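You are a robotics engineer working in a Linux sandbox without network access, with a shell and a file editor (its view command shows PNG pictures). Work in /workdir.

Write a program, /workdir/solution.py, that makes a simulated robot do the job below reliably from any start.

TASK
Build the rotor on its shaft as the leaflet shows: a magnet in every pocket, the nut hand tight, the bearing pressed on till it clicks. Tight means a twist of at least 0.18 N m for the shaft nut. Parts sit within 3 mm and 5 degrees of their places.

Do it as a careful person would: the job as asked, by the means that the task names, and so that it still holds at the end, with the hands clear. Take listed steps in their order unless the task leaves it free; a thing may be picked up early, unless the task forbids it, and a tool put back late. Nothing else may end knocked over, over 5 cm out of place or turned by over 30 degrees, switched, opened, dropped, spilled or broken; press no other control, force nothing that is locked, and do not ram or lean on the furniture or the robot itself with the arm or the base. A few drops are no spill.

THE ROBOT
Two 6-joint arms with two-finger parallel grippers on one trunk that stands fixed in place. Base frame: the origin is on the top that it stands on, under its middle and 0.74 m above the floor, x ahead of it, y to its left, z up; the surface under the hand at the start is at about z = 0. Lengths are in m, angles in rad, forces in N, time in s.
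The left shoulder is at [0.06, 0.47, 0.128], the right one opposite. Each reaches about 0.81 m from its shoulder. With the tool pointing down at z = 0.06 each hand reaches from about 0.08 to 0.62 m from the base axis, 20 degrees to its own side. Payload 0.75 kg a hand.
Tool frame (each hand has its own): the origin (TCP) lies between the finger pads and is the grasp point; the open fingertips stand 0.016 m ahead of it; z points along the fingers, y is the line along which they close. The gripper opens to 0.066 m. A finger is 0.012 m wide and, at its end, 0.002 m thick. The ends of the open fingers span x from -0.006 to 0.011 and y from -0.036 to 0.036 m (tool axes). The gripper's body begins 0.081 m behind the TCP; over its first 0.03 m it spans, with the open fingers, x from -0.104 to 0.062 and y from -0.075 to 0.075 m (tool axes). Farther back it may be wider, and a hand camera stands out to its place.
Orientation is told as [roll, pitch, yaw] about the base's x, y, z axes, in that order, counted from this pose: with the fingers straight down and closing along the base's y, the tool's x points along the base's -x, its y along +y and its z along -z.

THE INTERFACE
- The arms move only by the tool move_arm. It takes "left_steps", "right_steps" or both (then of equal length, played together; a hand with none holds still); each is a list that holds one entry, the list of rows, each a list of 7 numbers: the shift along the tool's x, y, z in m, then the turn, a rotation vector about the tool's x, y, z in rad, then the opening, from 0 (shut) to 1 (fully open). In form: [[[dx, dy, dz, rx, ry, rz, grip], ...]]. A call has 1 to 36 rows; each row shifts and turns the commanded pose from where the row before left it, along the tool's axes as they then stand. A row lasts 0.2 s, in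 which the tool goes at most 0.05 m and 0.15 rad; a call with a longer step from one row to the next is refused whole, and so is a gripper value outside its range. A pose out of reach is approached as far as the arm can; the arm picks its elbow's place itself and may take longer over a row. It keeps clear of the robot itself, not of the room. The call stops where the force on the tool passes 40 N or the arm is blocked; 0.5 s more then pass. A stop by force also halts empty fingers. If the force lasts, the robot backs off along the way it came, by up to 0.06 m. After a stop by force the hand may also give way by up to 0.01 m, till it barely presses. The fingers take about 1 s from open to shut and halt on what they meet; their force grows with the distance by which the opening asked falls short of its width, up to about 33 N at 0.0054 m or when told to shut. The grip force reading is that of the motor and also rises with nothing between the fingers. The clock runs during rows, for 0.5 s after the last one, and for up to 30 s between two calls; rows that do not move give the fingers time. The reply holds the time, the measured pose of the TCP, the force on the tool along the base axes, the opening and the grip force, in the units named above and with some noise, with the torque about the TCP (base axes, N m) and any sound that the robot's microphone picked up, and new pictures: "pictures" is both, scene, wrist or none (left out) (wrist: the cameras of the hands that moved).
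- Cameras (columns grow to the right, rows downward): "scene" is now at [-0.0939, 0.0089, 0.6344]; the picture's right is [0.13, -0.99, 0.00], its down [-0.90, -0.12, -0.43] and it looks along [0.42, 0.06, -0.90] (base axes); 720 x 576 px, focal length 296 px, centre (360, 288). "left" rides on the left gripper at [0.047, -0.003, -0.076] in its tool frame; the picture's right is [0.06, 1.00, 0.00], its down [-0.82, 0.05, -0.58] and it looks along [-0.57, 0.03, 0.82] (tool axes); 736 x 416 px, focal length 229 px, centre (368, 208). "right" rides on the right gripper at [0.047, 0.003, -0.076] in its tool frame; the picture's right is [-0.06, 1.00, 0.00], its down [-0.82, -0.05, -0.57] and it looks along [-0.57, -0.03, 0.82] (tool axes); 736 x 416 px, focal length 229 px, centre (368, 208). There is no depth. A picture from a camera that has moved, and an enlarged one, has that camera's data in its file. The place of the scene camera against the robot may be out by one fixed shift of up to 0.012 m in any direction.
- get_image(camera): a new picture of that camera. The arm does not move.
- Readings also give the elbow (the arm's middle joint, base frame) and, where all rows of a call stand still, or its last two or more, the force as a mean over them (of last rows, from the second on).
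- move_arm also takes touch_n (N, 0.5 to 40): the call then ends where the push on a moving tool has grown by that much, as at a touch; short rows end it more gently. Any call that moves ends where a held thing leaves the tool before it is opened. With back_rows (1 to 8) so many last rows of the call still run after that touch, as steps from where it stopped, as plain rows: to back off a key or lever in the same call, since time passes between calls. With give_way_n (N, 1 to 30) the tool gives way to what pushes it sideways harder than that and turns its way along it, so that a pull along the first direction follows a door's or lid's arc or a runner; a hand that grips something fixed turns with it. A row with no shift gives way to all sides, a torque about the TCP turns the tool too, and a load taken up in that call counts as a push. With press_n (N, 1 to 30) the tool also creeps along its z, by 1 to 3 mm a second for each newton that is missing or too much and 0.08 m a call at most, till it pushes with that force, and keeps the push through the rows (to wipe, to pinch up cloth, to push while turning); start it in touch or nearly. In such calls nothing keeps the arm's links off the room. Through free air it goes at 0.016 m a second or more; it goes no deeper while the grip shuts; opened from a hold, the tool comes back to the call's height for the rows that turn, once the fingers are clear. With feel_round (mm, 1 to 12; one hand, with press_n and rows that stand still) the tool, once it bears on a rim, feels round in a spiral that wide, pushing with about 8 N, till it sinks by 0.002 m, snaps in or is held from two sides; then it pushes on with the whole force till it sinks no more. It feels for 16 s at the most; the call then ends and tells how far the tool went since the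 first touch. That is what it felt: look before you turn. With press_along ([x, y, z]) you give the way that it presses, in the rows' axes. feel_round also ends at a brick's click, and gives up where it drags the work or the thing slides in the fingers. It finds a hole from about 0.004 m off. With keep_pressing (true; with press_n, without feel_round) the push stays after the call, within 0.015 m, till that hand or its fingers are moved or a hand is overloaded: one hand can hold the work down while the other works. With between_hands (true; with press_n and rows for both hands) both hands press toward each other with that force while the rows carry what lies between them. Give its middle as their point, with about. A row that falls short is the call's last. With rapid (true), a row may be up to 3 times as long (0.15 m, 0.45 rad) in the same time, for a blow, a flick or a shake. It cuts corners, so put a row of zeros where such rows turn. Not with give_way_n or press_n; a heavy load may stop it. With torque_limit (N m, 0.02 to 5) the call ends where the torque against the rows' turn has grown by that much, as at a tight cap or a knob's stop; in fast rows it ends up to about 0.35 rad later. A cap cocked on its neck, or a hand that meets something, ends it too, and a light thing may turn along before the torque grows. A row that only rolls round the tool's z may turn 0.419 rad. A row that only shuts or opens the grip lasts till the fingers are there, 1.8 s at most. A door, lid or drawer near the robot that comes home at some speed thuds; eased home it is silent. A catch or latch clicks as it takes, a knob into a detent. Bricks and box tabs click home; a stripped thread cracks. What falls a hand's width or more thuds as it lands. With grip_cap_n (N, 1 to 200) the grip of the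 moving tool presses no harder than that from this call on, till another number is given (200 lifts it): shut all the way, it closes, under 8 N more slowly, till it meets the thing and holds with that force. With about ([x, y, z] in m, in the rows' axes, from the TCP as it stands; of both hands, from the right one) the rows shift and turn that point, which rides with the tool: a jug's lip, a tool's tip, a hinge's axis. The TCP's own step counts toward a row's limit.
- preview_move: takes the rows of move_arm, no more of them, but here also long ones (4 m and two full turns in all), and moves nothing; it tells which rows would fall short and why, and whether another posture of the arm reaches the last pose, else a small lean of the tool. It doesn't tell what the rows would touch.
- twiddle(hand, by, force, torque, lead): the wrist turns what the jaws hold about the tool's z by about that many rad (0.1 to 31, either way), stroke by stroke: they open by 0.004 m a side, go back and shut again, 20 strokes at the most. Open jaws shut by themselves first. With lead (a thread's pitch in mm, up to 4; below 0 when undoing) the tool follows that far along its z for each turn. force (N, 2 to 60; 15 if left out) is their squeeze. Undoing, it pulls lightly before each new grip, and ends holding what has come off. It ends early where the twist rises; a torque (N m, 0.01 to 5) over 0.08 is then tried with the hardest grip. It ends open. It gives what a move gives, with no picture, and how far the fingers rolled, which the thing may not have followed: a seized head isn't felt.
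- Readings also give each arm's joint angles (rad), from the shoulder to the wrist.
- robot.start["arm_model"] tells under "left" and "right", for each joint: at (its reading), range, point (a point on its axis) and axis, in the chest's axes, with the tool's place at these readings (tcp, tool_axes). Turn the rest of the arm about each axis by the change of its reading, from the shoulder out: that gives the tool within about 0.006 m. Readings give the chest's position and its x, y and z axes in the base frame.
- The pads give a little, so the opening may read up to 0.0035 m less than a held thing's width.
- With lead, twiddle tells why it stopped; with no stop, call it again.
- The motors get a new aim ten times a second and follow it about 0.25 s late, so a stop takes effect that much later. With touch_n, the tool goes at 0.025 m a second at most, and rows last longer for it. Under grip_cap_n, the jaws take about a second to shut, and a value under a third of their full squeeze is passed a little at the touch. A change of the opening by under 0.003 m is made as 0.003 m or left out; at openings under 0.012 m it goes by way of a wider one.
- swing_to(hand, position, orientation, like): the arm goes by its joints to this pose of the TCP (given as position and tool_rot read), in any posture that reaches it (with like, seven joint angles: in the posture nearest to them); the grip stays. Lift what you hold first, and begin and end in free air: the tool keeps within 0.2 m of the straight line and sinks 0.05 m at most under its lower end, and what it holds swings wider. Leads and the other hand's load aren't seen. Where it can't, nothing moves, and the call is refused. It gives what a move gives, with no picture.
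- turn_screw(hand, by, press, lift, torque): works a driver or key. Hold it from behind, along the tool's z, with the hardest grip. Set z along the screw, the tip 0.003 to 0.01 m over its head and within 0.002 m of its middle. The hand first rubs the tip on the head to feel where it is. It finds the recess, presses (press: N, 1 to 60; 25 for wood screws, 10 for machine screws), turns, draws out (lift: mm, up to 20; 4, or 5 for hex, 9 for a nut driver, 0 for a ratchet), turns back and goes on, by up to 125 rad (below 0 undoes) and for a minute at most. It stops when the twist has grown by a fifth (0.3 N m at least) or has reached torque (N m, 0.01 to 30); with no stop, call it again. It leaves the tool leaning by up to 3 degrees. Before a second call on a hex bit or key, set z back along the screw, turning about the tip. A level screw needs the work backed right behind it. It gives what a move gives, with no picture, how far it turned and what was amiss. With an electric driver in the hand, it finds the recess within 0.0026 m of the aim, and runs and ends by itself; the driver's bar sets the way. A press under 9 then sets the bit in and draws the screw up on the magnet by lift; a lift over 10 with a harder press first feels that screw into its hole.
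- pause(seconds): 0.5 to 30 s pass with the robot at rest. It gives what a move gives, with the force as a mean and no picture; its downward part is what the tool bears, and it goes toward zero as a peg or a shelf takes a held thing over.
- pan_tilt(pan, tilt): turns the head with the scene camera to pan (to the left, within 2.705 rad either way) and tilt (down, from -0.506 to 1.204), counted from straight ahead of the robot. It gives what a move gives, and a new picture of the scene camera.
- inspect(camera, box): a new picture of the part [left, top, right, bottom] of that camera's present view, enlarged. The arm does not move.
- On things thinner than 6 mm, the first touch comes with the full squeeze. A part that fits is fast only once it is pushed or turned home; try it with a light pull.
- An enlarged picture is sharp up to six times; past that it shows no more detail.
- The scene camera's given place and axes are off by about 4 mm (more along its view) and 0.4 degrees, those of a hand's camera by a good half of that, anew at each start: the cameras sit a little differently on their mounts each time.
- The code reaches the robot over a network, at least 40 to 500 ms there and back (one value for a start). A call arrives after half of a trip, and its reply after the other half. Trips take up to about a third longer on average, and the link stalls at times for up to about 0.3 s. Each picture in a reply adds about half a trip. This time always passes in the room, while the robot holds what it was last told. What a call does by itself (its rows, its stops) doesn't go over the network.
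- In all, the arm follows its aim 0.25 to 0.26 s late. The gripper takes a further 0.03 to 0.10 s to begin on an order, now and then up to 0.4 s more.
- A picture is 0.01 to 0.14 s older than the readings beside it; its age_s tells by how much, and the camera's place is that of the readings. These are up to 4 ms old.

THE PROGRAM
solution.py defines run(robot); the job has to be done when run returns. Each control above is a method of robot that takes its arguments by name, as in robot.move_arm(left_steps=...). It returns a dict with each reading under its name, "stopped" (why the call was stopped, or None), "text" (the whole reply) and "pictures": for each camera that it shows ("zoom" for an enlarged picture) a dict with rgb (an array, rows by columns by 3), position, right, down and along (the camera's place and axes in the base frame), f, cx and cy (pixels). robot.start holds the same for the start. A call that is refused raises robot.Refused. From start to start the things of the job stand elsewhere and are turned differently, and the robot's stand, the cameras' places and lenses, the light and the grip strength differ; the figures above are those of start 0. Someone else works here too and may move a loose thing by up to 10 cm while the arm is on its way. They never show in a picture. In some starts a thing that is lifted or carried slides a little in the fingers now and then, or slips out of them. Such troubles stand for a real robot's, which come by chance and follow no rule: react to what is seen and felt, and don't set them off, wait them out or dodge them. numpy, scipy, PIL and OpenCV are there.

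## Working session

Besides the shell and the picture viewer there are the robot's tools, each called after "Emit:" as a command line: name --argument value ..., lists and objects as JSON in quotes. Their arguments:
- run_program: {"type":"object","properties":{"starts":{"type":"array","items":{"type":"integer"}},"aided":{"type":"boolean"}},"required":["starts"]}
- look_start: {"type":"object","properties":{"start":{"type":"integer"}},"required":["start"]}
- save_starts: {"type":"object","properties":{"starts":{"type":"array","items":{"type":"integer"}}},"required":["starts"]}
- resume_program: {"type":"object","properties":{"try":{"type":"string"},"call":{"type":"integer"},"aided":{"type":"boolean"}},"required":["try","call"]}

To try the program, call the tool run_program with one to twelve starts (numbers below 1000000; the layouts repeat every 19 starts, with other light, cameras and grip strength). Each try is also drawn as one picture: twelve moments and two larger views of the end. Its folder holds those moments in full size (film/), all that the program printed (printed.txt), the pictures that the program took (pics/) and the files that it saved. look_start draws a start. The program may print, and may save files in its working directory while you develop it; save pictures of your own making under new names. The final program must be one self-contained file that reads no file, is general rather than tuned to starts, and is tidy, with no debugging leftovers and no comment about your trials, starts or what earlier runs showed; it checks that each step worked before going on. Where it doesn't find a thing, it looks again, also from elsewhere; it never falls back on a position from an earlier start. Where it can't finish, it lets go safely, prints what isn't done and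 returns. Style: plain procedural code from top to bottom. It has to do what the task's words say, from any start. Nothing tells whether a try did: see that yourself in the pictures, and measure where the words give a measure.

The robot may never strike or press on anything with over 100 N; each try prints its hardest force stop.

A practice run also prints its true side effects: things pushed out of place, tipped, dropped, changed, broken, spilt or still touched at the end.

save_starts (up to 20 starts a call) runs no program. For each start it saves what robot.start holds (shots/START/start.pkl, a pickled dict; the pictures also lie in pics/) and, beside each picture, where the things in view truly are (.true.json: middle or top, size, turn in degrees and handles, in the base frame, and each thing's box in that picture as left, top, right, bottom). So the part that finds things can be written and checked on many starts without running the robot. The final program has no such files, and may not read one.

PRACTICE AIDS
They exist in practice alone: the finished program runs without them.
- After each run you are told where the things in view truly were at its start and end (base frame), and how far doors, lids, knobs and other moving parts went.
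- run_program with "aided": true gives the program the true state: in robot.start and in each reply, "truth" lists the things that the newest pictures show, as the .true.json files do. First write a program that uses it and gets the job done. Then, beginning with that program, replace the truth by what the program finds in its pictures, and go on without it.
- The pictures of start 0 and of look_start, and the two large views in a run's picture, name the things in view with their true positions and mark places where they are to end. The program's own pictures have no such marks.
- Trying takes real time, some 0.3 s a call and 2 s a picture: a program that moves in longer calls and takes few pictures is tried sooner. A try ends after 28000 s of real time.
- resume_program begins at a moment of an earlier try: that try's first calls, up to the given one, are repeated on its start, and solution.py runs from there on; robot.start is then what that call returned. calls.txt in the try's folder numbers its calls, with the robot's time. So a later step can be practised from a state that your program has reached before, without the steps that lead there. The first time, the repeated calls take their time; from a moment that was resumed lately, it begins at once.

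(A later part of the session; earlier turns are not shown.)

```bash
cd /workdir; cat dev/p7_handle.py dev/p8_mount.py
```

```text
# ---------------------------------------------------------------- taking and putting down


def see_keyway(view, part, T):
    """The part's pose, turned so that its x points to its keyway."""
    options, scores = turned(T, np.arange(0, 360, part.period or 3)), []
    for P in options:
        offset, contrast, _, _ = measure(view, P, KEYWAYS[part.name], 0.8 * MM)
        scores.append(np.sum(np.sqrt(contrast) * np.exp(-(offset / (0.5 * MM)) ** 2)))
    log('keyway', np.sort(scores)[::-1][:8] / len(part.detail))  #D
    return fit(view, options[np.argmax(scores)], np.vstack([part.outline, part.detail]), (1, 1, 1, 0.3, 0.3, 5), (0.8, 0.6, 0.5, 0.4))


def see_lying(arm, part, P, half):
    """The pose of the part that lies upright, if the hand's camera finds it within half of P."""
    view = hand_view(arm, P[:3, 3] + part.height / 2 * UP, max(part.radius, part.height / 2) + half)
    share, T = locate(view, part, [P[:3, 3]], half, max(0.001, part.radius / 25), 6)[0]
    log('lying', part.name, '%.2f' % share, xyh(T), truth_of(part, T))  #D
    if share < 0.6:
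        return None
    if part.name in KEYWAYS:
        return see_keyway(view, part, T)
    return min(turned(T, np.arange(0, 360, part.period or 10)), key=lambda Q: abs(wrap(heading(Q) - heading(P))))


def holds(arm, part):
    return abs(arm.gap + 0.0008 - part.width) < 0.003


def see_held(arm, part, held, just_taken=False):
    """The part's pose in the tool's frame. Just taken, it is at the height at which it lay; later it may have slid."""
    if not holds(arm, part):
        raise Slipped
    view = hand_view(arm, apply(arm.tool @ held, (0, 0, part.height / 2)), max(part.radius, part.height / 2) + 0.01)
    view.camera, view.hidden[:] = arm.mount, 0
    edges = part.outline if just_taken else np.vstack([part.outline, part.detail])
    slides = np.arange(-3, max(10, (part.height - part.tips) / MM), 1.5)
    if just_taken:
        doubt, changes = (2, 0.5, 0.5, 0.4, 0.4, 3), [(x, 0) for x in (0, 0.7, -0.7, 1.5, -1.5)]
    else:
        doubt, changes = (0.4, 0.5, 1.5, 0.5, 0.5, 1.5), [(0, z) for z in slides]
    results = []
    for x, z in changes:
        T = fit(view, shifted(held, (x * MM, 0, z * MM)), edges, doubt, (1, 0.6, 0.5, 0.4))
        results.append((closeness(view, T, edges) - 0.02 * abs(x) - 0.01 * min(abs(z), 8), T))
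    if not just_taken and max(share for share, _ in results) < 0.55:
        T = closest_fit(view, turned(held, range(-9, 10, 3)), edges, cuboid(np.arange(-5, 6), [0], slides), (1, 0.5, 1.5, 1, 3, 3))
        results.append((closeness(view, T, edges) - 0.15, T))
    share, T = max(results, key=lambda entry: entry[0])
    log('held', part.name, '%.2f %.2f' % (share, support(view, T, edges)[0]), (difference(T, held) / U).round(1), 'in hand', T[:3, 3] / MM, 'at', xyh(arm.tool @ T), truth_of(part, arm.tool @ T))  #D
    return T if share > 0.3 else held


def use(job, arm):
    job.last = arm
    for other in job.arms:
        if other is not arm:
            park(other)


def forget(job, part, P):
    job.lying[part.name] = [Q for Q in job.lying[part.name] if Q is not P]


def let_go(arm, gap):
    """Opens to the gap and takes the hand up."""
    relax(arm)
    set_opening(arm, gap)
    move(arm, within_reach(arm, at_height(arm.tool, max(0.15, arm.tool[2, 3]))), 0.01)


def lifts(arm):
    """Takes up what has just been gripped, unless a light pull shows that it is fast."""
    start = arm.tool
    for rise in (0.005, 0.009):
        move(arm, shifted(start, rise * UP), learn=False, rest=3)
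        state(arm, 'lift', shifted(start, rise * UP))  #D
        if upward_force(arm) < -10 and arm.tool[2, 3] < start[2, 3] + rise / 2:
            return False
    move(arm, shifted(start, 0.025 * UP), 0.006, rest=1)
    return True


def go_over(job, arm, part, P, seat):
    """Takes the open hand over the part. Tells whether the arm gets there."""
    grasp = grasp_pose(part, P, best_turn(job, arm, part, P, seat)[0])
    over = at_height(grasp, max(0.075, P[2, 3] + part.height + 0.035))
    arm.opening = open_for(part)
    if gets_to(arm, over):
        return True
    arm.barred.append(grasp)
    return False


def take(job, arm, part, P, seat):
    """Picks up the upright part under the hand, that was seen at P. Gives its pose in the tool's frame, or None."""
    hover = arm.tool[2, 3]
    forget(job, part, P)
    P = see_lying(arm, part, P, 0.008 if part is A_MAGNET else 0.02)
    if P is None:
        return None
    turn = best_turn(job, arm, part, P, seat)[0]
    above = shifted(grasp_pose(part, P, turn), (part.height - part.tips + 0.005) * UP)
    if abs(roll(arm, above) - arm.joints[5]) > 25 * DEG:
        if not gets_to(arm, at_height(above, hover)):
            arm.barred.append(grasp_pose(part, P, turn))
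            return None
    else:
        move(arm, at_height(above, hover), rest=0, learn=False)
    move(arm, above, 0.01)
    settle(arm, above, (1, 2, 1), 4)
    P = see_lying(arm, part, P, 0.005)
    if P is None:
        return None
    grasp = grasp_pose(part, P, turn)
    if not glide(arm, grasp, 0.8):
        return None
    state(arm, 'settled', grasp)  #D
    set_opening(arm, 0)
    state(arm, 'shut', grasp)  #D
    if not holds(arm, part):
        return None
    held = inv(arm.tool) @ P
    held[1, 3] = 0
    held = see_held(arm, part, held, just_taken=True)
    move(arm, shifted(grasp, 0.025 * UP), 0.006, rest=1)
    return held


def put_down(job, arm, part, held, axes, gap):
    """Sets the held part on a free spot, with these axes but for a turn about the vertical. Gives its pose."""
    for _ in range(4):
        T = plan_put(job, arm, part, held, axes, gap)
        log('put at', xyh(T), xyh(T @ held))  #D
        if gets_to(arm, shifted(T, 0.03 * UP)):
            touch_down(arm, T, -UP, 0.012)
        if arm.gap < 0.002:
            raise Slipped
        if is_at(arm, T, 0.018):
            P = arm.tool @ held
            let_go(arm, gap)
            return shifted(P, -apply(P, part.solid)[:, 2].min() * UP)
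        arm.barred.append(T)
    raise Trouble("the %s hand finds no place to put the %s down" % (arm.name, part.name))


def relay(job, arm, part, held):
    """Puts the upright part down where either hand can take it."""
    job.lying[part.name].append(levelled(part, put_down(job, arm, part, held, np.eye(3), open_for(part))))


# ---------------------------------------------------------------- mounting


def wiggle(arm, T, radius, twist):
    """Presses toward the pose while circling round it and twisting to and fro."""
    path = []
    for s in np.linspace(0, 1, 24):
        a, r = 6 * np.pi * s, radius * min(1, 0.25 + s, 8 * (1 - s))
        path.append(joints_for(arm, nudged(T, np.array([r * np.cos(a), r * np.sin(a), 0, 0, 0, twist * np.sin(5 * np.pi * s)]))))
    drive(arm, path, learn=False)


def lower(arm, held, seat, step, wiggles):
    """Takes the held part down to the seat, wiggling it where it catches. Gives how far above the seat it stays."""
    tries, height = 0, (arm.tool @ held)[2, 3]
    while height > seat[2, 3] + 0.0012:
        goal = max(min(seat[2, 3] - 0.0005, height - 0.003), height - step)
        move(arm, at_height(seat, goal) @ inv(held), 0.003, learn=False, rest=3)
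        state(arm, 'lower %.1f' % (goal / MM), at_height(seat, goal) @ inv(held))  #D
        before, height = height, (arm.tool @ held)[2, 3]
        if height > seat[2, 3] + 0.0012 and before - height < 0.4 * (before - goal):
            if tries == wiggles or height < seat[2, 3] + 0.0025:
                break
            tries += 1
            wiggle(arm, at_height(seat, height - 0.005) @ inv(held), (0.8 + 0.6 * tries) * MM, (0.5 + tries) * DEG)
            state(arm, 'wiggled', at_height(seat, height - 0.005) @ inv(held))  #D
            height = (arm.tool @ held)[2, 3]
    log('reached', '%.1f' % (height / MM))  #D
    return height - seat[2, 3]


def turn_seat(job, arm, part, held, seat):
    """Of the seat's equal turns, the one that leaves the hand the most room."""
    solids = obstacles(job, seat)
    options = [seat] if part.name in KEYWAYS else turned(seat, grasp_turns(part) / DEG)

    def worth(S):
        tool = S @ inv(held)
        camera_outside = (S[:3, 3] - job.stand[:3, 3])[:2] @ tool[:2, 0] > 0.01
        return merit(room(arm, tool, open_for(part), solids)) + 0.02 * camera_outside

    return max(options, key=worth)


def slide_on(job, arm, part, held, seat):
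    """Brings the part over the shaft's tip, takes it down as far as it goes, and lets go."""
    travel(arm, at_height(seat, SHAFT_TIP + 0.018) @ inv(held))
    held = see_held(arm, part, held)
    glide(arm, at_height(seat, SHAFT_TIP + 0.004) @ inv(held), 1)
    glide(arm, at_height(seat, 0.112 if part is A_BEARING else 0.101) @ inv(held), 0.6)
    state(arm, 'over', at_height(seat, 0.101) @ inv(held))  #D
    lower(arm, held, seat, 0.006, 4)
    let_go(arm, open_for(part))


def see_stack(job, arm, held=None):
    """The hand's view of the mounted stack, and the stack's pose in it."""
    stack = at_height(job.stand, STACK_FOOT)
    view = hand_view(arm, stack[:3, 3] + 0.025 * UP, 0.035)
    if held is not None:
        hide(view, apply(arm.tool @ held, A_MAGNET.solid), 5)
    hide(view, apply(job.stand, cylinder(8.3, 81, 122)), 3)
    T = fit(view, stack, STACK, (1.5, 1.5, 0.5, 0.2, 0.2, 3), (2, 1.5, 1, 0.6, 0.5, 0.4))
    log('stack', '%.2f' % support(view, T, STACK)[0], xyh(T), truth_of(A_STACK, T))  #D
    return view, T if support(view, T, STACK)[0] > 0.6 else stack


def drop_in(job, arm, part, held, seat):
    """Sets the magnet into its pocket and lets go. Where it misses the pocket, it tries a little to the side."""
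    in_stack = inv(at_height(job.stand, STACK_FOOT)) @ seat
    travel(arm, at_height(seat, STACK_TOP + 0.02) @ inv(held))
    for x, y in [(0, 0), (0, 0), (0.8, 0), (-0.8, 0), (0, 0.6), (0, -0.6), (1.6, 0), (-1.6, 0), (2.4, 0), (-2.4, 0)]:
        held = see_held(arm, part, held)
        pocket = see_stack(job, arm, held)[1] @ in_stack @ pose((x * MM, y * MM, 0))
        glide(arm, at_height(pocket, STACK_TOP + 0.002) @ inv(held), 0.5)
        state(arm, 'over', at_height(pocket, STACK_TOP + 0.002) @ inv(held))  #D
        if lower(arm, held, at_height(pocket, STACK_TOP - 0.01), 0.005, 1) < 0.005:
            let_go(arm, open_for(part))
            return
        move(arm, at_height(seat, STACK_TOP + 0.02) @ inv(held), 0.005)
    relay(job, arm, part, held)


def see_on_shaft(job, arm, part, low, high):
    """The part's pose, if it is on the shaft between these heights."""
    view = hand_view(arm, job.stand[:3, 3] + (low + high + part.height) / 2 * UP, part.radius + 0.008 + (high - low) / 4)
    hide(view, apply(job.stand, cylinder(6.3, min((high + part.height) / MM, 112), 122)), 3)
    edges = NUT_CROWN if part is A_NUT else part.outline
    poses = turned(job.stand, np.arange(0, part.period or 1, 4))
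    T = closest_fit(view, poses, edges, grid(0.002, 0.001, np.arange(low, high, MM)), (1, 1, 1.5, 0.3, 0.3, 5))
    hide(view, apply(job.stand, cylinder(8.3 if T[2, 3] < 0.085 else 6.3, (T[2, 3] + part.height) / MM, 122)), 3)
    log('on shaft', part.name, '%.2f %.2f' % (closeness(view, T, edges), support(view, T, edges)[0]), xyh(T), truth_of(part, T))  #D
    return T if closeness(view, T, edges) > 0.42 and coloured_like(view, part, T) else None


def pocket_is_filled(job, arm, seat):
    """A magnet's end is as light as the stack's top, an empty pocket is dark. Nor may the magnet stand out."""
    view, stack = see_stack(job, arm)
    pocket = stack @ inv(at_height(job.stand, STACK_FOOT)) @ seat
    inside, around = (np.median(sample(view.image, project(view, apply(pocket, cuboid(xs, np.arange(-6, 7), [32])))[None]))
                      for xs in ((-1.5, 0, 1.5), (-4.2, 4)))
    scores = [closeness(view, shifted(pocket, z * MM * UP), MAGNET_END) for z in range(25)]
    log('pocket', '%.0f %.0f' % (inside, around), '%.2f %.2f' % (max(scores[:4]), max(scores[4:])), np.argmax(scores))  #D
    return inside > 0.7 * around and max(scores[4:]) < max(max(scores[:4]) + 0.2, 0.7)


def is_seated(job, arm, part, seat):
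    """Looks from above whether the part is in its place."""
    if part is A_MAGNET:
        return pocket_is_filled(job, arm, seat)
    P = see_on_shaft(job, arm, part, seat[2, 3] - 0.002, 0.112)
    return P is not None and P[2, 3] < seat[2, 3] + 0.004


# ---------------------------------------------------------------- tightening the nut and pressing the bearing

TIGHT = 0.32  # N m, leaving the joint's friction and a margin over the 0.18 that is asked


def twist(arm):
    return arm.reply[arm.name + "_ft_torque"][2]


def rolled(arm, T, angle):
    """The pose, turned about its own z so that the last joint reads this angle."""
    return T @ pose(axes=rz(angle - joints_for(arm, T)[5]))


def roll_range(job, arm):
    """The widest range of the last joint in which the hand has room to turn on the nut."""
    solids, start = obstacles(job, at_height(job.stand, NUT_SEAT)), over_shaft(job, NUT_SEAT)
    angles = np.arange(-165, 166, 5) * DEG
    free = [min(room(arm, T, open_for(A_NUT), solids), spare_reach(arm, at_height(T, 0.14))) > ENOUGH
            for T in (rolled(arm, start, angle) for angle in angles)]
    ends = np.flatnonzero(np.diff(np.r_[False, free, False])).reshape(-1, 2)
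    first, last = ends[np.diff(ends).argmax()] if len(ends) else (0, 1)
    return angles[first], angles[last - 1]


def over_shaft(job, z):
    """The tool's pose with its fingertips at this height on the shaft's axis."""
    return hand_pose(job.stand[:3, 3] + (z + TIPS) * UP, 0)


def grip_nut(job, arm, z, low):
    """Grips the nut, whose underside is near z, by its flats, with the last joint as near to low as may be.
    Gives the tool's pose for that grip, and the nut's height as this hand sees it."""
    nut = see_on_shaft(job, arm, A_NUT, z - 0.004, z + 0.005)
    flats = arm.joints[5]
    if nut is not None:
        z, flats = (z + nut[2, 3]) / 2, joints_for(arm, hand_pose(nut[:3, 3], heading(nut)))[5]
    grasp = rolled(arm, over_shaft(job, z + 0.0035), low + (flats - low) % (60 * DEG))
    move(arm, at_height(grasp, max(arm.tool[2, 3] - 0.001, grasp[2, 3])), learn=False)
    if arm.tool[2, 3] > grasp[2, 3] + 0.003:
        glide(arm, grasp, 0)
    settle(arm, grasp, (1.5, 1.5, 2), 6)
    set_opening(arm, 0)
    state(arm, 'gripped', grasp)  #D
    return grasp, z


def tighten(arm, T, high):
    """Turns on in small steps as long as the nut resists. Tells whether it is tight."""
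    goal = arm.joints[5]
    for step in range(30):
        goal += 0.03
        if goal > high + 0.1 or not holds(arm, A_NUT) or step > 3 and twist(arm) < 0.09:
            return False
        drive(arm, [joints_for(arm, rolled(arm, T, goal))], rest=3, learn=False)
        log('tighten', 'j6 %.1f' % (arm.joints[5] / DEG), twist(arm), arm.gap)  #D
        if twist(arm) > TIGHT or twist(arm) > 0.8 * TIGHT and arm.gap > A_NUT.width - 0.0003:
            return True
    return False


def turn_nut(arm, grasp, high, press, stride):
    """One stroke on the gripped nut, pressing so far (m) beyond the thread's lead. Tells whether the nut is tight."""
    first = arm.joints[5]
    while arm.joints[5] < high - 0.15 and holds(arm, A_NUT):
        start = arm.joints[5]
        path = [joints_for(arm, rolled(arm, shifted(grasp, -(press + PITCH * (a - first) / (2 * np.pi)) * UP), a))
                for a in np.arange(start, high, stride)[1:34]]
        free = drive(arm, path, learn=False, torque_limit=0.16) and twist(arm) < 0.12
        state(arm, 'turned %.0f twist %.2f' % ((arm.joints[5] - start) / DEG, twist(arm)), true_pose(arm, path[-1]))  #D
        if not free and tighten(arm, shifted(grasp, -PITCH * (arm.joints[5] - first) / (2 * np.pi) * UP), high):
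            return True
        if arm.joints[5] < start + 0.02:
            break
    return False


def screw_down(job):
    """Runs the nut down stroke by stroke and tightens it."""
    arm = max(job.arms, key=lambda arm: np.ptp(roll_range(job, arm)) + 50 * min(spare_reach(arm, over_shaft(job, 0.1)), 0.06) + (arm is job.last))
    low, high = roll_range(job, arm)
    log('screw', arm.name, [np.array(roll_range(job, a)) / DEG for a in job.arms])  #D
    use(job, arm)
    arm.opening, z, left = open_for(A_NUT), THREAD_START, THREAD_START - NUT_SEAT
    if norm(arm.tool[:2, 3] - job.stand[:2, 3]) > 0.02:
        travel(arm, rolled(arm, over_shaft(job, 0.135), low))
    for stroke in range(int(80 / max(high - low - 30 * DEG, 0.5))):
        grasp, z = grip_nut(job, arm, z, low)
        first = arm.joints[5]
        try:
            tight = turn_nut(arm, grasp, high, 0.002 * (stroke == 0), 0.14 if left > 0.002 else 0.06)
        except Slipped:
            tight = False
        lead = PITCH * (arm.joints[5] - first) / (2 * np.pi)
        z, left = z - lead, left - lead
        log('stroke', stroke, 'z %.1f left %.1f' % (z / MM, left / MM))  #D
        relax(arm)
        set_opening(arm, open_for(A_NUT))
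        if tight:
            let_go(arm, open_for(A_NUT))
            if z > NUT_SEAT + 0.004:
                raise Trouble("the nut binds before it is down")
            return
    raise Trouble("the nut does not get tight")


def press_home(job):
    """Presses on the bearing's inner ring with the fingertips, harder and harder, till it clicks."""
    on_top = over_shaft(job, BEARING_CATCH + A_BEARING.height)
    solids = obstacles(job, at_height(job.stand, BEARING_SEAT))
    options = [(arm, T @ pose((-0.0035, 0, 0))) for arm in job.arms for T in turned(on_top, range(0, 360, 20))]
    arm, T = max(options, key=lambda pair: merit(room(*pair, 0.044, solids)) + 0.01 * (pair[0] is job.last) - 0.002 * abs(roll(*pair) - pair[0].joints[5]))
    use(job, arm)
    for _ in range(3):
        travel(arm, shifted(T, 0.02 * UP))
        set_opening(arm, 0.0145)
        settle(arm, shifted(T, 0.02 * UP), (1, 2, 1), 4)
        glide(arm, shifted(T, 0.002 * UP), 0.6)
        clicked = False
        for force in range(6, 35, 4):
            pressed = push(arm, T, force)
            state(arm, 'push %d' % force, T)  #D
            clicked = "snap" in arm.reply["text"] or "click" in arm.reply["text"]
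            if clicked or not pressed:
                break
        let_go(arm, 0.0145)
        set_opening(arm, open_for(A_BEARING))
        P = see_on_shaft(job, arm, A_BEARING, BEARING_SEAT - 0.002, 0.112)
        if clicked or P is not None and P[2, 3] < (BEARING_SEAT + BEARING_CATCH) / 2 - 0.0003:
            return
    raise Trouble("the bearing does not click")
```

```bash
cd /workdir; cat dev/p9_a_astray.py dev/p6_plan.py
```

```text
# ---------------------------------------------------------------- parts that have been moved or dropped


def survey(job):
    """Looks at the table from the head, with the arms out of the way."""
    for arm in job.arms:
        park(arm)
    job.robot.pan_tilt(pan=job.head[0], tilt=job.head[1])
    return scene_view(job.robot)


def new_things(job):
    """The places where the head's view differs from its first one, other than by what the work explains."""
    for solid in job.homes + loose_solids(job) + job.built:
        hide(job.view, solid, 7)
    for sheet in job.sheets:
        hide(job.view, sheet, 16)
    points = grid(0.5, 0.002) + (0.2, 0, 0.006)
    side = int(np.sqrt(len(points)))
    first, now = (sample(view.image, project(view, points).reshape(side, side, 2)) for view in (job.first_view, job.view))
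    change = cv2.blur(norm(now - first * np.median(now / (first + 1e-6), (0, 1))).astype(np.float32), (3, 3)).ravel()
    new = (change > 14) & in_sight(job.view, project(job.view, points))
    count, labels = cv2.connectedComponents(cv2.dilate(new.reshape(side, side).astype(np.uint8), np.ones((5, 5))))
    blobs = [points[new & (labels.ravel() == k)] for k in range(1, count)]
    return [blob.mean(0) * (1, 1, 0) for blob in blobs if len(blob) > 8]


def viewpoints(job, centre, height):
    """The hand that is best placed to look at the centre, and two poses for it that look from different sides.
    No poses if there is no room for them."""
    solids, options = obstacles(job), []
    for arm, yaw, back in product(job.arms, np.arange(0, 360, 30) * DEG, (0.035, 0.11)):
        T = hand_pose(centre + rz(yaw) @ (-back, 0, height), yaw)
        past_rotor = np.linspace(centre + 0.005 * UP, apply(T, arm.mount[:3, 3]), 30)[5:]
        blocked = min(clearance(solids, past_rotor) - 0.015, 0) * (centre[2] < COLLAR - 0.005)
        T = within_reach(arm, T) if spare_reach(arm, T) > -0.06 else T
        room_left = room(arm, T, FULL_GAP, solids)
        if room_left > -0.005:
            options.append((merit(room_left) + 0.3 * blocked - 0.4 * back + 0.002 * (arm is job.last), arm, yaw, T))
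    pairs = [(min(a[0], b[0]) + 0.3 * a[0] + 0.02 * (50 * DEG < abs(wrap(a[2] - b[2])) < 130 * DEG), a[1], [a[3], b[3]])
             for a, b in permutations(options, 2) if a[1] is b[1]]
    return max(pairs, key=lambda pair: pair[0], default=(0, None, []))[1:]


def resting(part, centre, leaning, spin):
    """Poses that differ by a turn about the vertical, with the part's middle over the centre and its lowest point as high."""
    turns = [0] if leaning == 0 and part.name not in ("magnet", "nut") else range(0, 360, 10)
    poses = [pose(axes=rz(a * DEG) @ rot((0, leaning * DEG, 0)) @ rz(spin * DEG)) @ pose(-part.height / 2 * UP) for a in turns]
    return [shifted(T, centre - apply(T, part.solid)[:, 2].min() * UP) for T in poses]


def lies_flat(P):
    return np.abs(P[2, :3]).max() > np.cos(5 * DEG)


def guesses(views, part, centre, half, heights):
    """The part's likeliest pose for each of the ways in which it may lean."""
    edges, pixel = thinned(ANY_WAY[part.name], 90), 0.0018 if half < 0.05 else 0.0025
    spins = {"magnet": range(0, 180, 30 if half < 0.05 else 90), "nut": (0, 30)}.get(part.name, (0,))
    return [best_places(views, resting(part, centre, leaning, spin), edges, grid(half, pixel, heights), pixel)[0]
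            for leaning, spin in [(0, 0), *product(range(15, 91, 15) if half < 0.05 else (90,), spins)]]


def aligned(view, part, P):
    """The view, with its camera shifted by the few millimetres that put the part at P."""
    seen = best_places(view, [P], thinned(ANY_WAY[part.name], 90), grid(0.004, 0.001), 0.0012)[0]
    return SimpleNamespace(**dict(vars(view), camera=P @ inv(seen) @ view.camera))


def plainness(view, P):
    """Whether the faces of a magnet at this pose look right: without edges on them, the upper one not yellow."""
    faces = placed(P, MAGNET_FACES)
    red, _, blue = sample(view.image, project(view, faces[faces[:, 8] > faces[:, 8].max() - 0.01, :3])[None])[0].T
    pixels = project(view, faces[np.sum(faces[:, 6:9] * unit(view.camera[:3, 3] - faces[:, :3]), 1) > 0.25, :3])[None]
    slopes = np.hypot(*(norm(sample(view.image, pixels + step) - sample(view.image, pixels - step)) for step in np.eye(2)))
    return np.clip(1.25 - 1.5 * np.mean(slopes > 10), 0, 1) * (np.median(red / blue) < 1.22)


def likeness(view, part, P):
    """How surely the view shows the part at about this pose."""
    edges = ANY_WAY[part.name]
    P = fit(view, P, edges, (1.5, 1.5, 1.5, 1, 1, 1.5), (1.5, 1, 0.6, 0.5))
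    return certainty(view, P, edges) * (plainness(view, P) if part is A_MAGNET else coloured_like(view, part, P))


def plausibility(job, part, P):
    """Falls with each grip that has failed at this place, where the shaft would pierce a ring
    other than through its bore, and where a magnet would float or be sunk in anything but a slot."""
    middle = apply(P, part.height / 2 * UP)
    untried = 0.7 ** sum(norm(middle - place) < 0.008 for place, _ in job.failed)
    if part is not A_MAGNET:
        off_axis = norm((middle - job.stand[:3, 3])[:2])
        return untried * (off_axis > 0.8 * part.radius or off_axis < 0.005 and abs(P[2, 2]) > 0.9)
    points = apply(P, MAGNET_FACES[:, :3])
    outside_slots = points[points[:, 2] > A_TRAY.height] if abs(P[2, 2]) > 0.9 else points
    solids = [ConvexHull(solid - 0.05 * UP * (solid[:, 2:] == 0)).equations for solid in fixtures(job) + job.built + loose_solids(job)]
    gap = min(points[:, 2].min(), clearance(solids, outside_slots))
    return untried * np.exp(-(max(abs(gap) - 0.0025, 0) / 0.007) ** 2)


def identify(job, part, views, centre, half, heights):
    """A certainty and the pose of the part in these views. It counts in a pose's favour
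    if it lies flat, and if the views agree on it as they are."""
    results = []
    for guess in guesses(views, part, centre, half, heights):
        tilt_doubt = 1 if lies_flat(guess) else 8
        for trust, pair in ((1, views), (0.9, [aligned(view, part, guess) for view in views])):
            P = fit(pair, guess, ANY_WAY[part.name], (3, 3, 3, tilt_doubt, tilt_doubt, 8), (3, 2, 1.5, 1, 0.7))
            shares = [likeness(view, part, P) for view in pair]
            results.append(((sum(shares) + min(shares)) / 3 * trust * plausibility(job, part, P) * (1 if lies_flat(P) else 0.82), P))
    share, P = max(results, key=lambda entry: entry[0])
    log('look_for', part.name, centre / MM, half, '%.2f' % share, xyh(P), (apply(P, part.height / 2 * UP) / MM).round(), truth_of(part, P))  #D
    return share, P if P[2, 2] >= 0 else P @ pose(part.height * UP, rot((np.pi, 0, 0)))


def look_for(job, part, centre, half, heights=(0, 0.003, 0.013)):
    """Looks from two sides for the part, however it lies, within half of the centre. Gives a certainty and its pose."""
    arm, poses = viewpoints(job, centre, 0.06 + max(heights) + max(half, part.height))
    if not poses:
        return 0, pose()
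    use(job, arm)
    arm.opening, views = FULL_GAP, []
    for T in poses:
        if not gets_to(arm, T):
            arm.barred.append(T)
            return look_for(job, part, centre, half, heights)
        command(arm, [])
        views.append(hand_view(arm, centre + (np.median(heights) + 0.013) * UP, half + part.radius + 0.012))
        for solid in loose_solids(job) + job.built * int(centre[2] == 0):
            hide(views[-1], solid, 3)
    return identify(job, part, views, centre, half, heights)


def places_to_look(job, part, near, seat):
    """Where the part may be, the likeliest places first: centre, half width and heights of each."""
    def by_distance(places):
        return sorted((place * (1, 1, 0) for place in places if 0.14 < min(norm(place - arm.points[0]) for arm in job.arms) < 0.66),
                      key=lambda place: norm(place - near))

    if part is A_MAGNET:
        on_stand = job.stand[:3, 3] + STACK_TOP * UP, 0.025, (-0.008, 0)
    else:
        on_stand = seat[:3, 3], 0.009, np.arange(0, SHAFT_TIP - seat[2, 3], 0.012)
    if near[2] > COLLAR and norm(near[:2] - seat[:2, 3]) < 0.05:
        yield on_stand
    elif near[2] < 0.05:
        yield near * (1, 1, 0), 0.025
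    job.view = survey(job)
    for solid in loose_solids(job) + job.built:
        hide(job.view, solid)
    alike = [] if part is A_MAGNET else locate(job.view, part, CELLS, CELL / 2, 0.002, 3)
    likely = [P[:3, 3] for share, P in alike if share > 0.7 and coloured_like(job.view, part, P)]
    changed = new_things(job)
    log('new things', np.round(np.array(by_distance(changed)) / MM).tolist(), 'near', near / MM, ['%.2f %s' % (s, xyh(P)[:2]) for s, P in alike])  #D
    seen = []
    for places in (likely, changed + [near], [P[:3, 3] for _, P in alike], [home.mean(0) for home in job.homes]):
        for place in by_distance(places)[:7]:
            if all(norm(place - other) > 0.012 for other in seen):
                seen.append(place)
                yield place, 0.025
    yield on_stand
    for cell in by_distance(CELLS):
        yield cell, CELL / 2


def search(job, part, near, seat):
    """The pose of the part that was last near there. A doubtful sighting counts only
    if it is off the rotor and no better one turns up."""
    best = 0, None
    for looks, place in enumerate(places_to_look(job, part, near, seat)):
        share, P = look_for(job, part, *place)
        if share > max(best[0], 0.5 * on_rotor(job, P)):
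            best = share, P
        if best[0] > max(0.37, 0.54 - 0.012 * looks):
            return best[1]
    raise Trouble("the %s is not to be seen where a hand can get it" % part.name)


def fetch(job, part, P):
    """Grips the part as it lies and puts it on a bare place, upright if it can.
    Gives its pose then, or None if no hand gets hold of it."""
    plan = plan_fetch(job, part, P)
    arm, T, edges, middle = plan.arm, plan.tool, ANY_WAY[part.name], part.height / 2 * UP
    log('fetch', arm.name, '%.3f' % plan.worth, xyh(T), '%.1f' % (plan.gap / MM), plan.sets_up, xyh(pose(axes=plan.turn @ P[:3, :3])))  #D
    job.failed.append((apply(P, middle), T[:3, 1]))
    if plan.worth < -0.015:
        return None
    use(job, arm)
    arm.opening = plan.gap
    arrived = gets_to(arm, shifted(T, -0.055 * T[:3, 2]))
    for back, doubt in ((0.055, 0.012), (0.025, 0.004)):
        if arrived:
            move(arm, shifted(T, -back * T[:3, 2]), 0.01)
            settle(arm, shifted(T, -back * T[:3, 2]), (1.5, 2, 1), 3)
        if not is_at(arm, shifted(T, -back * T[:3, 2]), 0.01):
            arm.barred.append(T)
            return fetch(job, part, P)
        view = hand_view(arm, apply(P, middle), max(part.radius, part.height / 2) + doubt)
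        seen = best_places(view, [P], thinned(edges, 110), grid(doubt, 0.001, (-0.002, 0, 0.002)), 0.001)[0]
        seen = fit(view, seen, edges, (3, 3, 1, 1.5, 1.5, 3), (1.5, 1, 0.6, 0.5))
        log('again', '%.2f' % certainty(view, seen, edges), (difference(seen, P) / U).round(1), truth_of(part, seen))  #D
        if certainty(view, seen, edges) > 0.35:
            shift = apply(seen, middle) - apply(P, middle)
            T, P = shifted(T, shift), shifted(P, shift)
    if touch_down(arm, T, T[:3, 2], 0.008):
        move(arm, shifted(arm.tool, 0.001 * UP), learn=False)
    if arm.tool[2, 3] > T[2, 3] + 0.008:
        arm.barred.append(T)
    set_opening(arm, 0)
    state(arm, 'shut', T)  #D
    held = inv(arm.tool) @ P
    held[1, 3] -= apply(held, middle)[1]
    if arm.gap < 0.002 or not lifts(arm):
        let_go(arm, plan.gap)
        return None
    job.failed.clear()
    return put_down(job, arm, part, held, plan.turn @ P[:3, :3], plan.gap)


def recover(job, part, near, seat):
    """Finds the part that was last near there, and sees to it that it stands upright and free on the table."""
    for _ in range(8):
        P = seen = search(job, part, near, seat)
        upright = levelled(part, P)
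        elsewhere = norm(upright[:3, 3] - near) > 0.025
        cramped = max(rooms(job, arm, part, upright, 0.025).max() for arm in job.arms) < ENOUGH
        try:
            if lean(P) > 3 * DEG or P[2, 3] > 0.007 or cramped or not elsewhere:
                P = fetch(job, part, P)
        except Slipped:
            log('SLIPPED in fetch', xyh(job.last.tool))  #D
            near = job.last.tool[:3, 3]
            let_go(job.last, FULL_GAP if job.last.tool[2, 3] > 0.1 else open_for(part))
            continue
        if P is None:
            near = apply(seen, part.height / 2 * UP)
        elif abs(P[2, 2]) < 0.9:
            near = apply(P, part.height / 2 * UP)
        else:
            job.lying[part.name].append(levelled(part, P))
            return
    raise Trouble("the %s cannot be stood up" % part.name)


# ---------------------------------------------------------------- choosing hand and grasp


def filled(xs, ys, zs):
    return cuboid(*(np.linspace(low, high, int((high - low) / 10) + 2) for low, high in (xs, ys)), zs)


CROSSBAR = filled((-35, 35), (-75, 75), (-75, -112))
BODY = np.vstack([CROSSBAR, filled((30, 65), (-12, 12), (-72, -100)), filled((-110, -30), (-24, 24), (-100, -150)),
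                  cuboid((-35, 0, 35), (-35, 0, 35), (-150, -195, -240))])
POLE = np.vstack([cylinder(62, 0, 0), cylinder(62, 500, 500) - (0.175, 0, 0)])
ENOUGH = 0.003  # the least room that a pose has to leave
HEAVY_REACH = 0.6  # farther out, the shoulder does not lift the stack


def on_rotor(job, P):
    return norm(P[:2, 3] - job.stand[:2, 3]) < 0.045 and P[2, 3] > COLLAR - 0.005


def fixtures(job):
    """The low things that are screwed to the table: the stand's base, the tray, the pegs' bar."""
    screw = cylinder(4.5, 0, 8)
    solids = [apply(job.stand, A_STAND.solid), apply(job.tray, A_TRAY.solid), apply(job.tray, TRAY_PLATE)]
    solids += [apply(job.stand, screw + (x, y, 0.0072)) for x, y in product((-0.043, 0.043), repeat=2)]
    solids += [apply(job.tray, screw + (0, y, 0)) for y in (-0.081, 0.081)]
    solids += [np.vstack([cylinder(16, 0, 14), cylinder(6, 0, 21)]) + peg for peg in job.pegs]
    if len(job.pegs) == 2:
        x, y, _ = job.pegs[1] - job.pegs[0]
        solids += [np.vstack([PEG_FOOT @ rz(np.arctan2(y, x)).T + peg for peg in job.pegs]), screw + np.mean(job.pegs, 0)]
    return solids


def fixed_solids(job):
    bases = [cylinder(72, 0, 200) + arm.points[0] * (1, 1, 0) for arm in job.arms]
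    return [POLE, *bases, *fixtures(job), *(np.vstack([sheet, sheet + (0.07, 0, 0.27)]) for sheet in job.sheets)]


def loose_solids(job, but=None):
    return [apply(P, part.solid) for part in LOOSE for P in job.lying[part.name] if P is not but]


def obstacles(job, but=None):
    """The planes that bound each solid on the table, but for the part at that pose, and the rotor if it is there."""
    sizes = [(8.3, 0, 98), (6.3, 0, 123)]
    if but is None or not on_rotor(job, but):
        sizes += [(28, 0, 88), (16, 0, 111)]
    solids = fixed_solids(job) + loose_solids(job, but) + [apply(job.stand, cylinder(*size)) for size in sizes]
    return [ConvexHull(points).equations for points in solids]


def clearance(solids, points):
    return min((points @ planes[:, :3].T + planes[:, 3]).max(1).min() for planes in solids)


def room(arm, T, gap, solids):
    """How far the tool at this pose is from the nearest limit: a solid, the arm's reach, a joint's end,
    a pose that the arm has failed to reach."""
    corners = np.array(finger_solids(gap)).reshape(2, -1, 4, 3)
    fingers = apply(T, np.linspace(corners[:, :-1], corners[:, 1:], 4).reshape(-1, 3)) + 0.003 * UP
    body = apply(T, BODY)
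    spare_turn = arm.limits[5, 1] - abs(roll(arm, T) - arm.offsets[5])
    if tilt(T) > 12 * DEG:
        joints = joints_for(arm, T)
        spare_turn = min(*(joints - arm.limits[:, 0]), *(arm.limits[:, 1] - joints), joints[4] - 0.3, 1.9 - abs(joints[3]))
    from_base = norm(((body if tilt(T) > 12 * DEG else apply(T, CROSSBAR)) - arm.shift - arm.points[0])[:, :2]).min() - 0.097
    from_barred = [norm(difference(T, B) * np.repeat((1, 0.05), 3)) - 0.04 for B in arm.barred]
    return min(clearance(solids, body), body[:, 2].min(), from_base, 3 * clearance(solids, fingers), spare_reach(arm, T),
               0.1 * (spare_turn - 4 * DEG), *from_barred)


def merit(room_left):
    """More room is better, but beyond 25 mm hardly so."""
    return np.minimum(room_left, 0.025 + 0.05 * (room_left - 0.025))


def open_for(part):
    return min(part.width + 0.012, FULL_GAP)


def grasp_pose(part, P, turn):
    """The tool's pose to hold the part that is at P, turned so far about the part's axis."""
    return P @ pose(axes=rz(turn)) @ hand_pose((part.pad, 0, part.tips + TIPS), 0)


def grasp_turns(part):
    return np.arange(0, 360, part.period if part is A_NUT or part is A_MAGNET else 10) * DEG


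def rooms(job, arm, part, P, rise):
    """The room at P and on the way up from there, for each of the part's grasps."""
    solids = obstacles(job, P)
    tools = [grasp_pose(part, P, turn) for turn in grasp_turns(part)]
    return np.array([min(room(arm, T, open_for(part), solids), spare_reach(arm, shifted(T, rise * UP))) for T in tools])


def best_turn(job, arm, part, P, seat):
    """The grasp with the most room for taking the part and for mounting it, or else for taking it.
    Gives its turn, the room for taking and the room for both."""
    to_take = rooms(job, arm, part, P, 0.025)
    to_mount = rooms(job, arm, part, seat, 0.04 if part is A_MAGNET else SHAFT_TIP + 0.006 - seat[2, 3])
    both = np.minimum(to_take, to_mount if part.name in KEYWAYS else to_mount.max())
    swings = np.abs([roll(arm, grasp_pose(part, P, turn)) - arm.joints[5] for turn in grasp_turns(part)])
    best = np.argmax(merit(both if both.max() > ENOUGH else to_take) - 0.0005 * swings)
    return grasp_turns(part)[best], to_take[best], both[best]


def choose(job, part, seat):
    """The hand and the part of this kind that suit each other best, and whether that hand can mount it at once."""
    options = []
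    for arm, P in product(job.arms, job.lying[part.name]):
        _, to_take, both = best_turn(job, arm, part, P, seat)
        ease = min(0.12, *(spare_reach(arm, grasp_pose(part, Q, 0)) for Q in (P, seat)))
        options.append((both > ENOUGH, merit(both if both > ENOUGH else to_take) + 0.03 * ease, arm, P))
    at_once, _, arm, P = max(options, key=lambda option: option[:2])
    return arm, P, at_once


def levelled(part, P):
    """The pose in which the part stands exactly upright where it is at P."""
    middle = apply(P, part.height / 2 * UP)
    return pose(middle - part.height / 2 * UP, rz(np.arctan2(P[1, 0], P[0, 0])))


def is_handy(job, part, P):
    """Whether either hand could take the part at P or, if it isn't upright, one of them could set it up."""
    if abs(P[2, 2]) < 0.9:
        return plan_fetch(job, part, P).sets_up
    return min(rooms(job, arm, part, levelled(part, P), 0.025).max() for arm in job.arms) > 2 * ENOUGH


def free_spots(job, near):
    """Bare places on the table. Those come first that are near, open, and in reach of both hands."""
    solids = obstacles(job)
    spots = np.array([spot for spot in grid(0.36, 0.024) + (0.2, 0, 0) if 0 < spot[0] < 0.42])
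    gaps = np.array([clearance(solids, spot[None] + 0.002 * UP) for spot in spots])
    patches = sample(job.view.image, project(job.view, spots[:, None] + grid(0.032, 0.004)))
    bare = (gaps > 0.04) & (np.ptp(patches, axis=1).max(1) < 0.3 * patches.mean((1, 2)))
    reach = np.array([min(spare_reach(arm, hand_pose(spot + 0.07 * UP, 0)) for arm in job.arms) for spot in spots])
    costs = norm(spots - near * (1, 1, 0)) - 3 * np.minimum(reach, 0.025) - 3 * np.minimum(gaps, 0.07)
    return spots[bare][np.argsort(costs[bare])]


def plan_put(job, arm, part, held, axes, gap):
    """The tool's pose to put the held part down at a free spot, with these axes but for a turn about
    the vertical: where there is room, and if possible where the part is handy."""
    solids, middle, fallbacks = obstacles(job), part.height / 2 * UP, []
    for spot in free_spots(job, arm.tool[:3, 3])[:100]:
        options = []
        for angle in np.arange(0, 360, 30) * DEG:
            P = pose(spot - rz(angle) @ axes @ middle, rz(angle) @ axes)
            T = shifted(P, -apply(P, part.solid)[:, 2].min() * UP) @ inv(held)
            options.append((merit(room(arm, T, gap, solids)) - 0.001 * abs(roll(arm, T)), T))
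        for worth, T in sorted(options, key=lambda option: -option[0])[:4]:
            if worth > 0:
                handy = is_handy(job, part, T @ held)
                if handy and worth > 2 * ENOUGH:
                    return T
                fallbacks.append((min(worth, 2 * ENOUGH) + ENOUGH * handy, T))
    if not fallbacks:
        raise Trouble("there is no room to put the %s down" % part.name)
    return max(fallbacks, key=lambda option: option[0])[1]


def fetch_options(job, arm, part, P, spare, aside):
    """Grips on a part however it lies, with the opening so much wider than it, and so far (a share of
    its length) off its middle. Best are those after which a turn about the closing line sets it up."""
    solids, corners, middle = obstacles(job, P), apply(P, part.solid), apply(P, part.height / 2 * UP)
    lines = [P[:3, :3] @ rz(a * DEG)[:, 1] for a in range(0, 360, 90 if part is A_MAGNET else 30 if part is A_NUT else 10)]
    for y, pitch in product(lines + [P[:3, 2], -P[:3, 2]], np.array([0, 40, -47]) * DEG):
        slope, y = abs(y[2]), unit(y * (1, 1, 0))
        if slope > 0.6:
            continue
        x, gap = np.cross(UP, y), min(np.ptp(corners @ y) + spare, FULL_GAP)
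        turns = np.arctan2(P[:3, 2] @ x, P[2, 2]) + np.pi * np.arange(-1, 2)
        turns = [turn for turn in turns if -53 * DEG < pitch + turn < 46 * DEG and abs(P[:3, 2] @ y) < 0.6]
        axes = rot(pitch * y) @ np.c_[x, y, -UP]
        T = pose(middle + aside * np.ptp(corners @ x) * x, axes) @ pose((-0.0035, 0, 0.006 - TIPS))
        lowest = min(apply(T, finger)[:, 2].min() for finger in finger_solids(gap))
        T = shifted(T, -axes[:, 2] * max(0, corners[:, 2].min() - lowest) / np.cos(pitch))
        worth = merit(min(room(arm, shifted(T, -back * axes[:, 2]), gap, solids) for back in (0, 0.03)))
        if part is A_STACK:
            worth = min(worth, HEAVY_REACH - norm((middle - arm.points[1])[:2]))
        sets_up = bool(turns) and worth > (2 * ENOUGH if pitch != 0 else 0)
        turn = rot(turns[0] * y) if sets_up and abs(turns[0]) > 10 * DEG else np.eye(3)
        failures = sum(norm(middle - place) < 0.008 and abs(y @ line) > 0.9 for place, line in job.failed)
        worth += 0.03 * sets_up - 0.03 * slope - 0.005 * abs(pitch) - 0.006 * failures
        yield SimpleNamespace(worth=worth, arm=arm, tool=T, gap=gap, turn=turn, sets_up=sets_up)


def plan_fetch(job, part, P):
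    """The best grip on a part however it lies. Narrow ones are tried only where it is cramped."""
    options = []
    for spare, aside in [(0.012, 0), (0.007, 0), (0.007, 0.3), (0.007, -0.3)][:4 if part is A_MAGNET else 2]:
        options += [option for arm in job.arms for option in fetch_options(job, arm, part, P, spare, aside)]
        best = max(options, key=lambda option: option.worth)
        if best.worth > 3 * ENOUGH:
            break
    return best
```

```bash
cd /workdir; ls runs/039_start96; tail -14 runs/039_start96/calls.txt | cut -c1-400; tail -20 runs/039_start96/log.txt | cut -c1-250; grep -h -A3 'left the tool' runs/03[4-9]*/log.txt | cut -c1-200 | grep -c 'left the tool'; grep -h 'left the tool' runs/03[4-9]*/log.txt | cut -c1-200 | head -50
```

```text
calls.txt
ck_31.pkl
ck_72.pkl
film
film.png
log.txt
meta.pkl
pics
printed.txt
scene_010.jpg
solution.py
view_10.pkl
85 130.9 s move_arm
86 132.1 s move_arm
87 133.5 s move_arm
88 133.6 s inspect
89 135.5 s move_arm
90 138.0 s move_arm
91 138.4 s move_arm
92 139.8 s move_arm
93 141.2 s move_arm
94 142.4 s move_arm
95 148.4 s move_arm
96 149.6 s move_arm
97 150.8 s move_arm
98 152.0 s move_arm
  File "solution.py", line 1843, in bring
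    let_go(arm, open_for(part))
    ~~~~~~^^^^^^^^^^^^^^^^^^^^^
  File "solution.py", line 1203, in let_go
    relax(arm)
    ~~~~~^^^^^
  File "solution.py", line 713, in relax
    drive(arm, [arm.joints], learn=False)
    ~~~~~^^^^^^^^^^^^^^^^^^^^^^^^^^^^^^^^
  File "solution.py", line 1931, in <lambda>
    globals()[name] = functools.wraps(f)(lambda *a, **k: w(f, *a, **k))
                                                         ~^^^^^^^^^^^^
  File "solution.py", line 1975, in _
    r = f(arm, path, rest, learn, **k)
  File "solution.py", line 641, in drive
    done = command(arm, aims, rest, **options)
  File "solution.py", line 597, in command
    raise Slipped
<run_path>.Slipped

26
[217   314s]    >> move_arm ['stopped in row 1 (right hand): the held thing left the tool; the commanded pose is now the measured one']
[882  1484s]    >> move_arm ['stopped in row 1 (right hand): the held thing left the tool; the commanded pose is now the measured one']
[289   435s]    >> move_arm ['heard: thud', 'stopped in row 6 (right hand): the held thing left the tool; the commanded pose is now the measured one']
[163   286s]    >> move_arm ['heard: thud', 'stopped in row 6 (right hand): the held thing left the tool; the commanded pose is now the measured one']
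[361   653s]    >> move_arm ['heard: thud', 'stopped in row 9 (right hand): the held thing left the tool; the commanded pose is now the measured one']
[520   859s]    >> move_arm ['stopped in row 6 (right hand): the held thing left the tool; the commanded pose is now the measured one']
[ 93   177s]    >> move_arm ['stopped in row 7 (left hand): the held thing left the tool; the commanded pose is now the measured one']
[183   336s]    >> move_arm ['heard: thud', 'stopped in row 6 (right hand): the held thing left the tool; the commanded pose is now the measured one']
[557  1011s]    >> move_arm ['heard: thud', 'stopped in row 11 (left hand): the held thing left the tool; the commanded pose is now the measured one']
[376   647s]    >> move_arm ['stopped in row 3 (right hand): the held thing left the tool; the commanded pose is now the measured one']
[160   237s]    >> move_arm ['stopped in row 5 (right hand): the held thing left the tool; the commanded pose is now the measured one']
[132   177s]    >> move_arm ['heard: thud', 'stopped in row 7 (left hand): the held thing left the tool; the commanded pose is now the measured one']
[508   907s]    >> move_arm ['heard: thud', 'stopped in row 6 (right hand): the held thing left the tool; the commanded pose is now the measured one']
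[312   578s]    >> move_arm ['heard: thud', 'stopped in row 9 (right hand): the held thing left the tool; the commanded pose is now the measured one']
[230   324s]    >> move_arm ['heard: thud', 'stopped in row 6 (right hand): the held thing left the tool; the commanded pose is now the measured one']
[234   416s]    >> move_arm ['heard: thud', 'stopped in row 1 (right hand): the held thing left the tool; the commanded pose is now the measured one']
[292   538s]    >> move_arm ['heard: thud', 'stopped in row 9 (right hand): the held thing left the tool; the commanded pose is now the measured one']
[718  1450s]    >> move_arm ['stopped in row 5 (right hand): the held thing left the tool; the commanded pose is now the measured one']
[176   346s]    >> move_arm ['stopped in row 6 (right hand): the held thing left the tool; the commanded pose is now the measured one']
[351   729s]    >> move_arm ['stopped in row 6 (right hand): the held thing left the tool; the commanded pose is now the measured one']
[634  1260s]    >> move_arm ['heard: thud', 'stopped in row 12 (right hand): the held thing left the tool; the commanded pose is now the measured one']
[803  1664s]    >> move_arm ['heard: thud', 'stopped in row 8 (right hand): the held thing left the tool; the commanded pose is now the measured one']
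[ 90   138s]    >> move_arm ['heard: thud', 'stopped in row 7 (right hand): the held thing left the tool; the commanded pose is now the measured one']
[ 91   138s]    >> move_arm ['stopped in row 1 (right hand): the held thing left the tool; the commanded pose is now the measured one']
[ 47    67s]    >> move_arm ['heard: thud', 'stopped in row 4 (left hand): the held thing left the tool; the commanded pose is now the measured one']
[214   386s]    >> move_arm ['heard: thud', 'stopped in row 20 (right hand): the held thing left the tool; the commanded pose is now the measured one']
```

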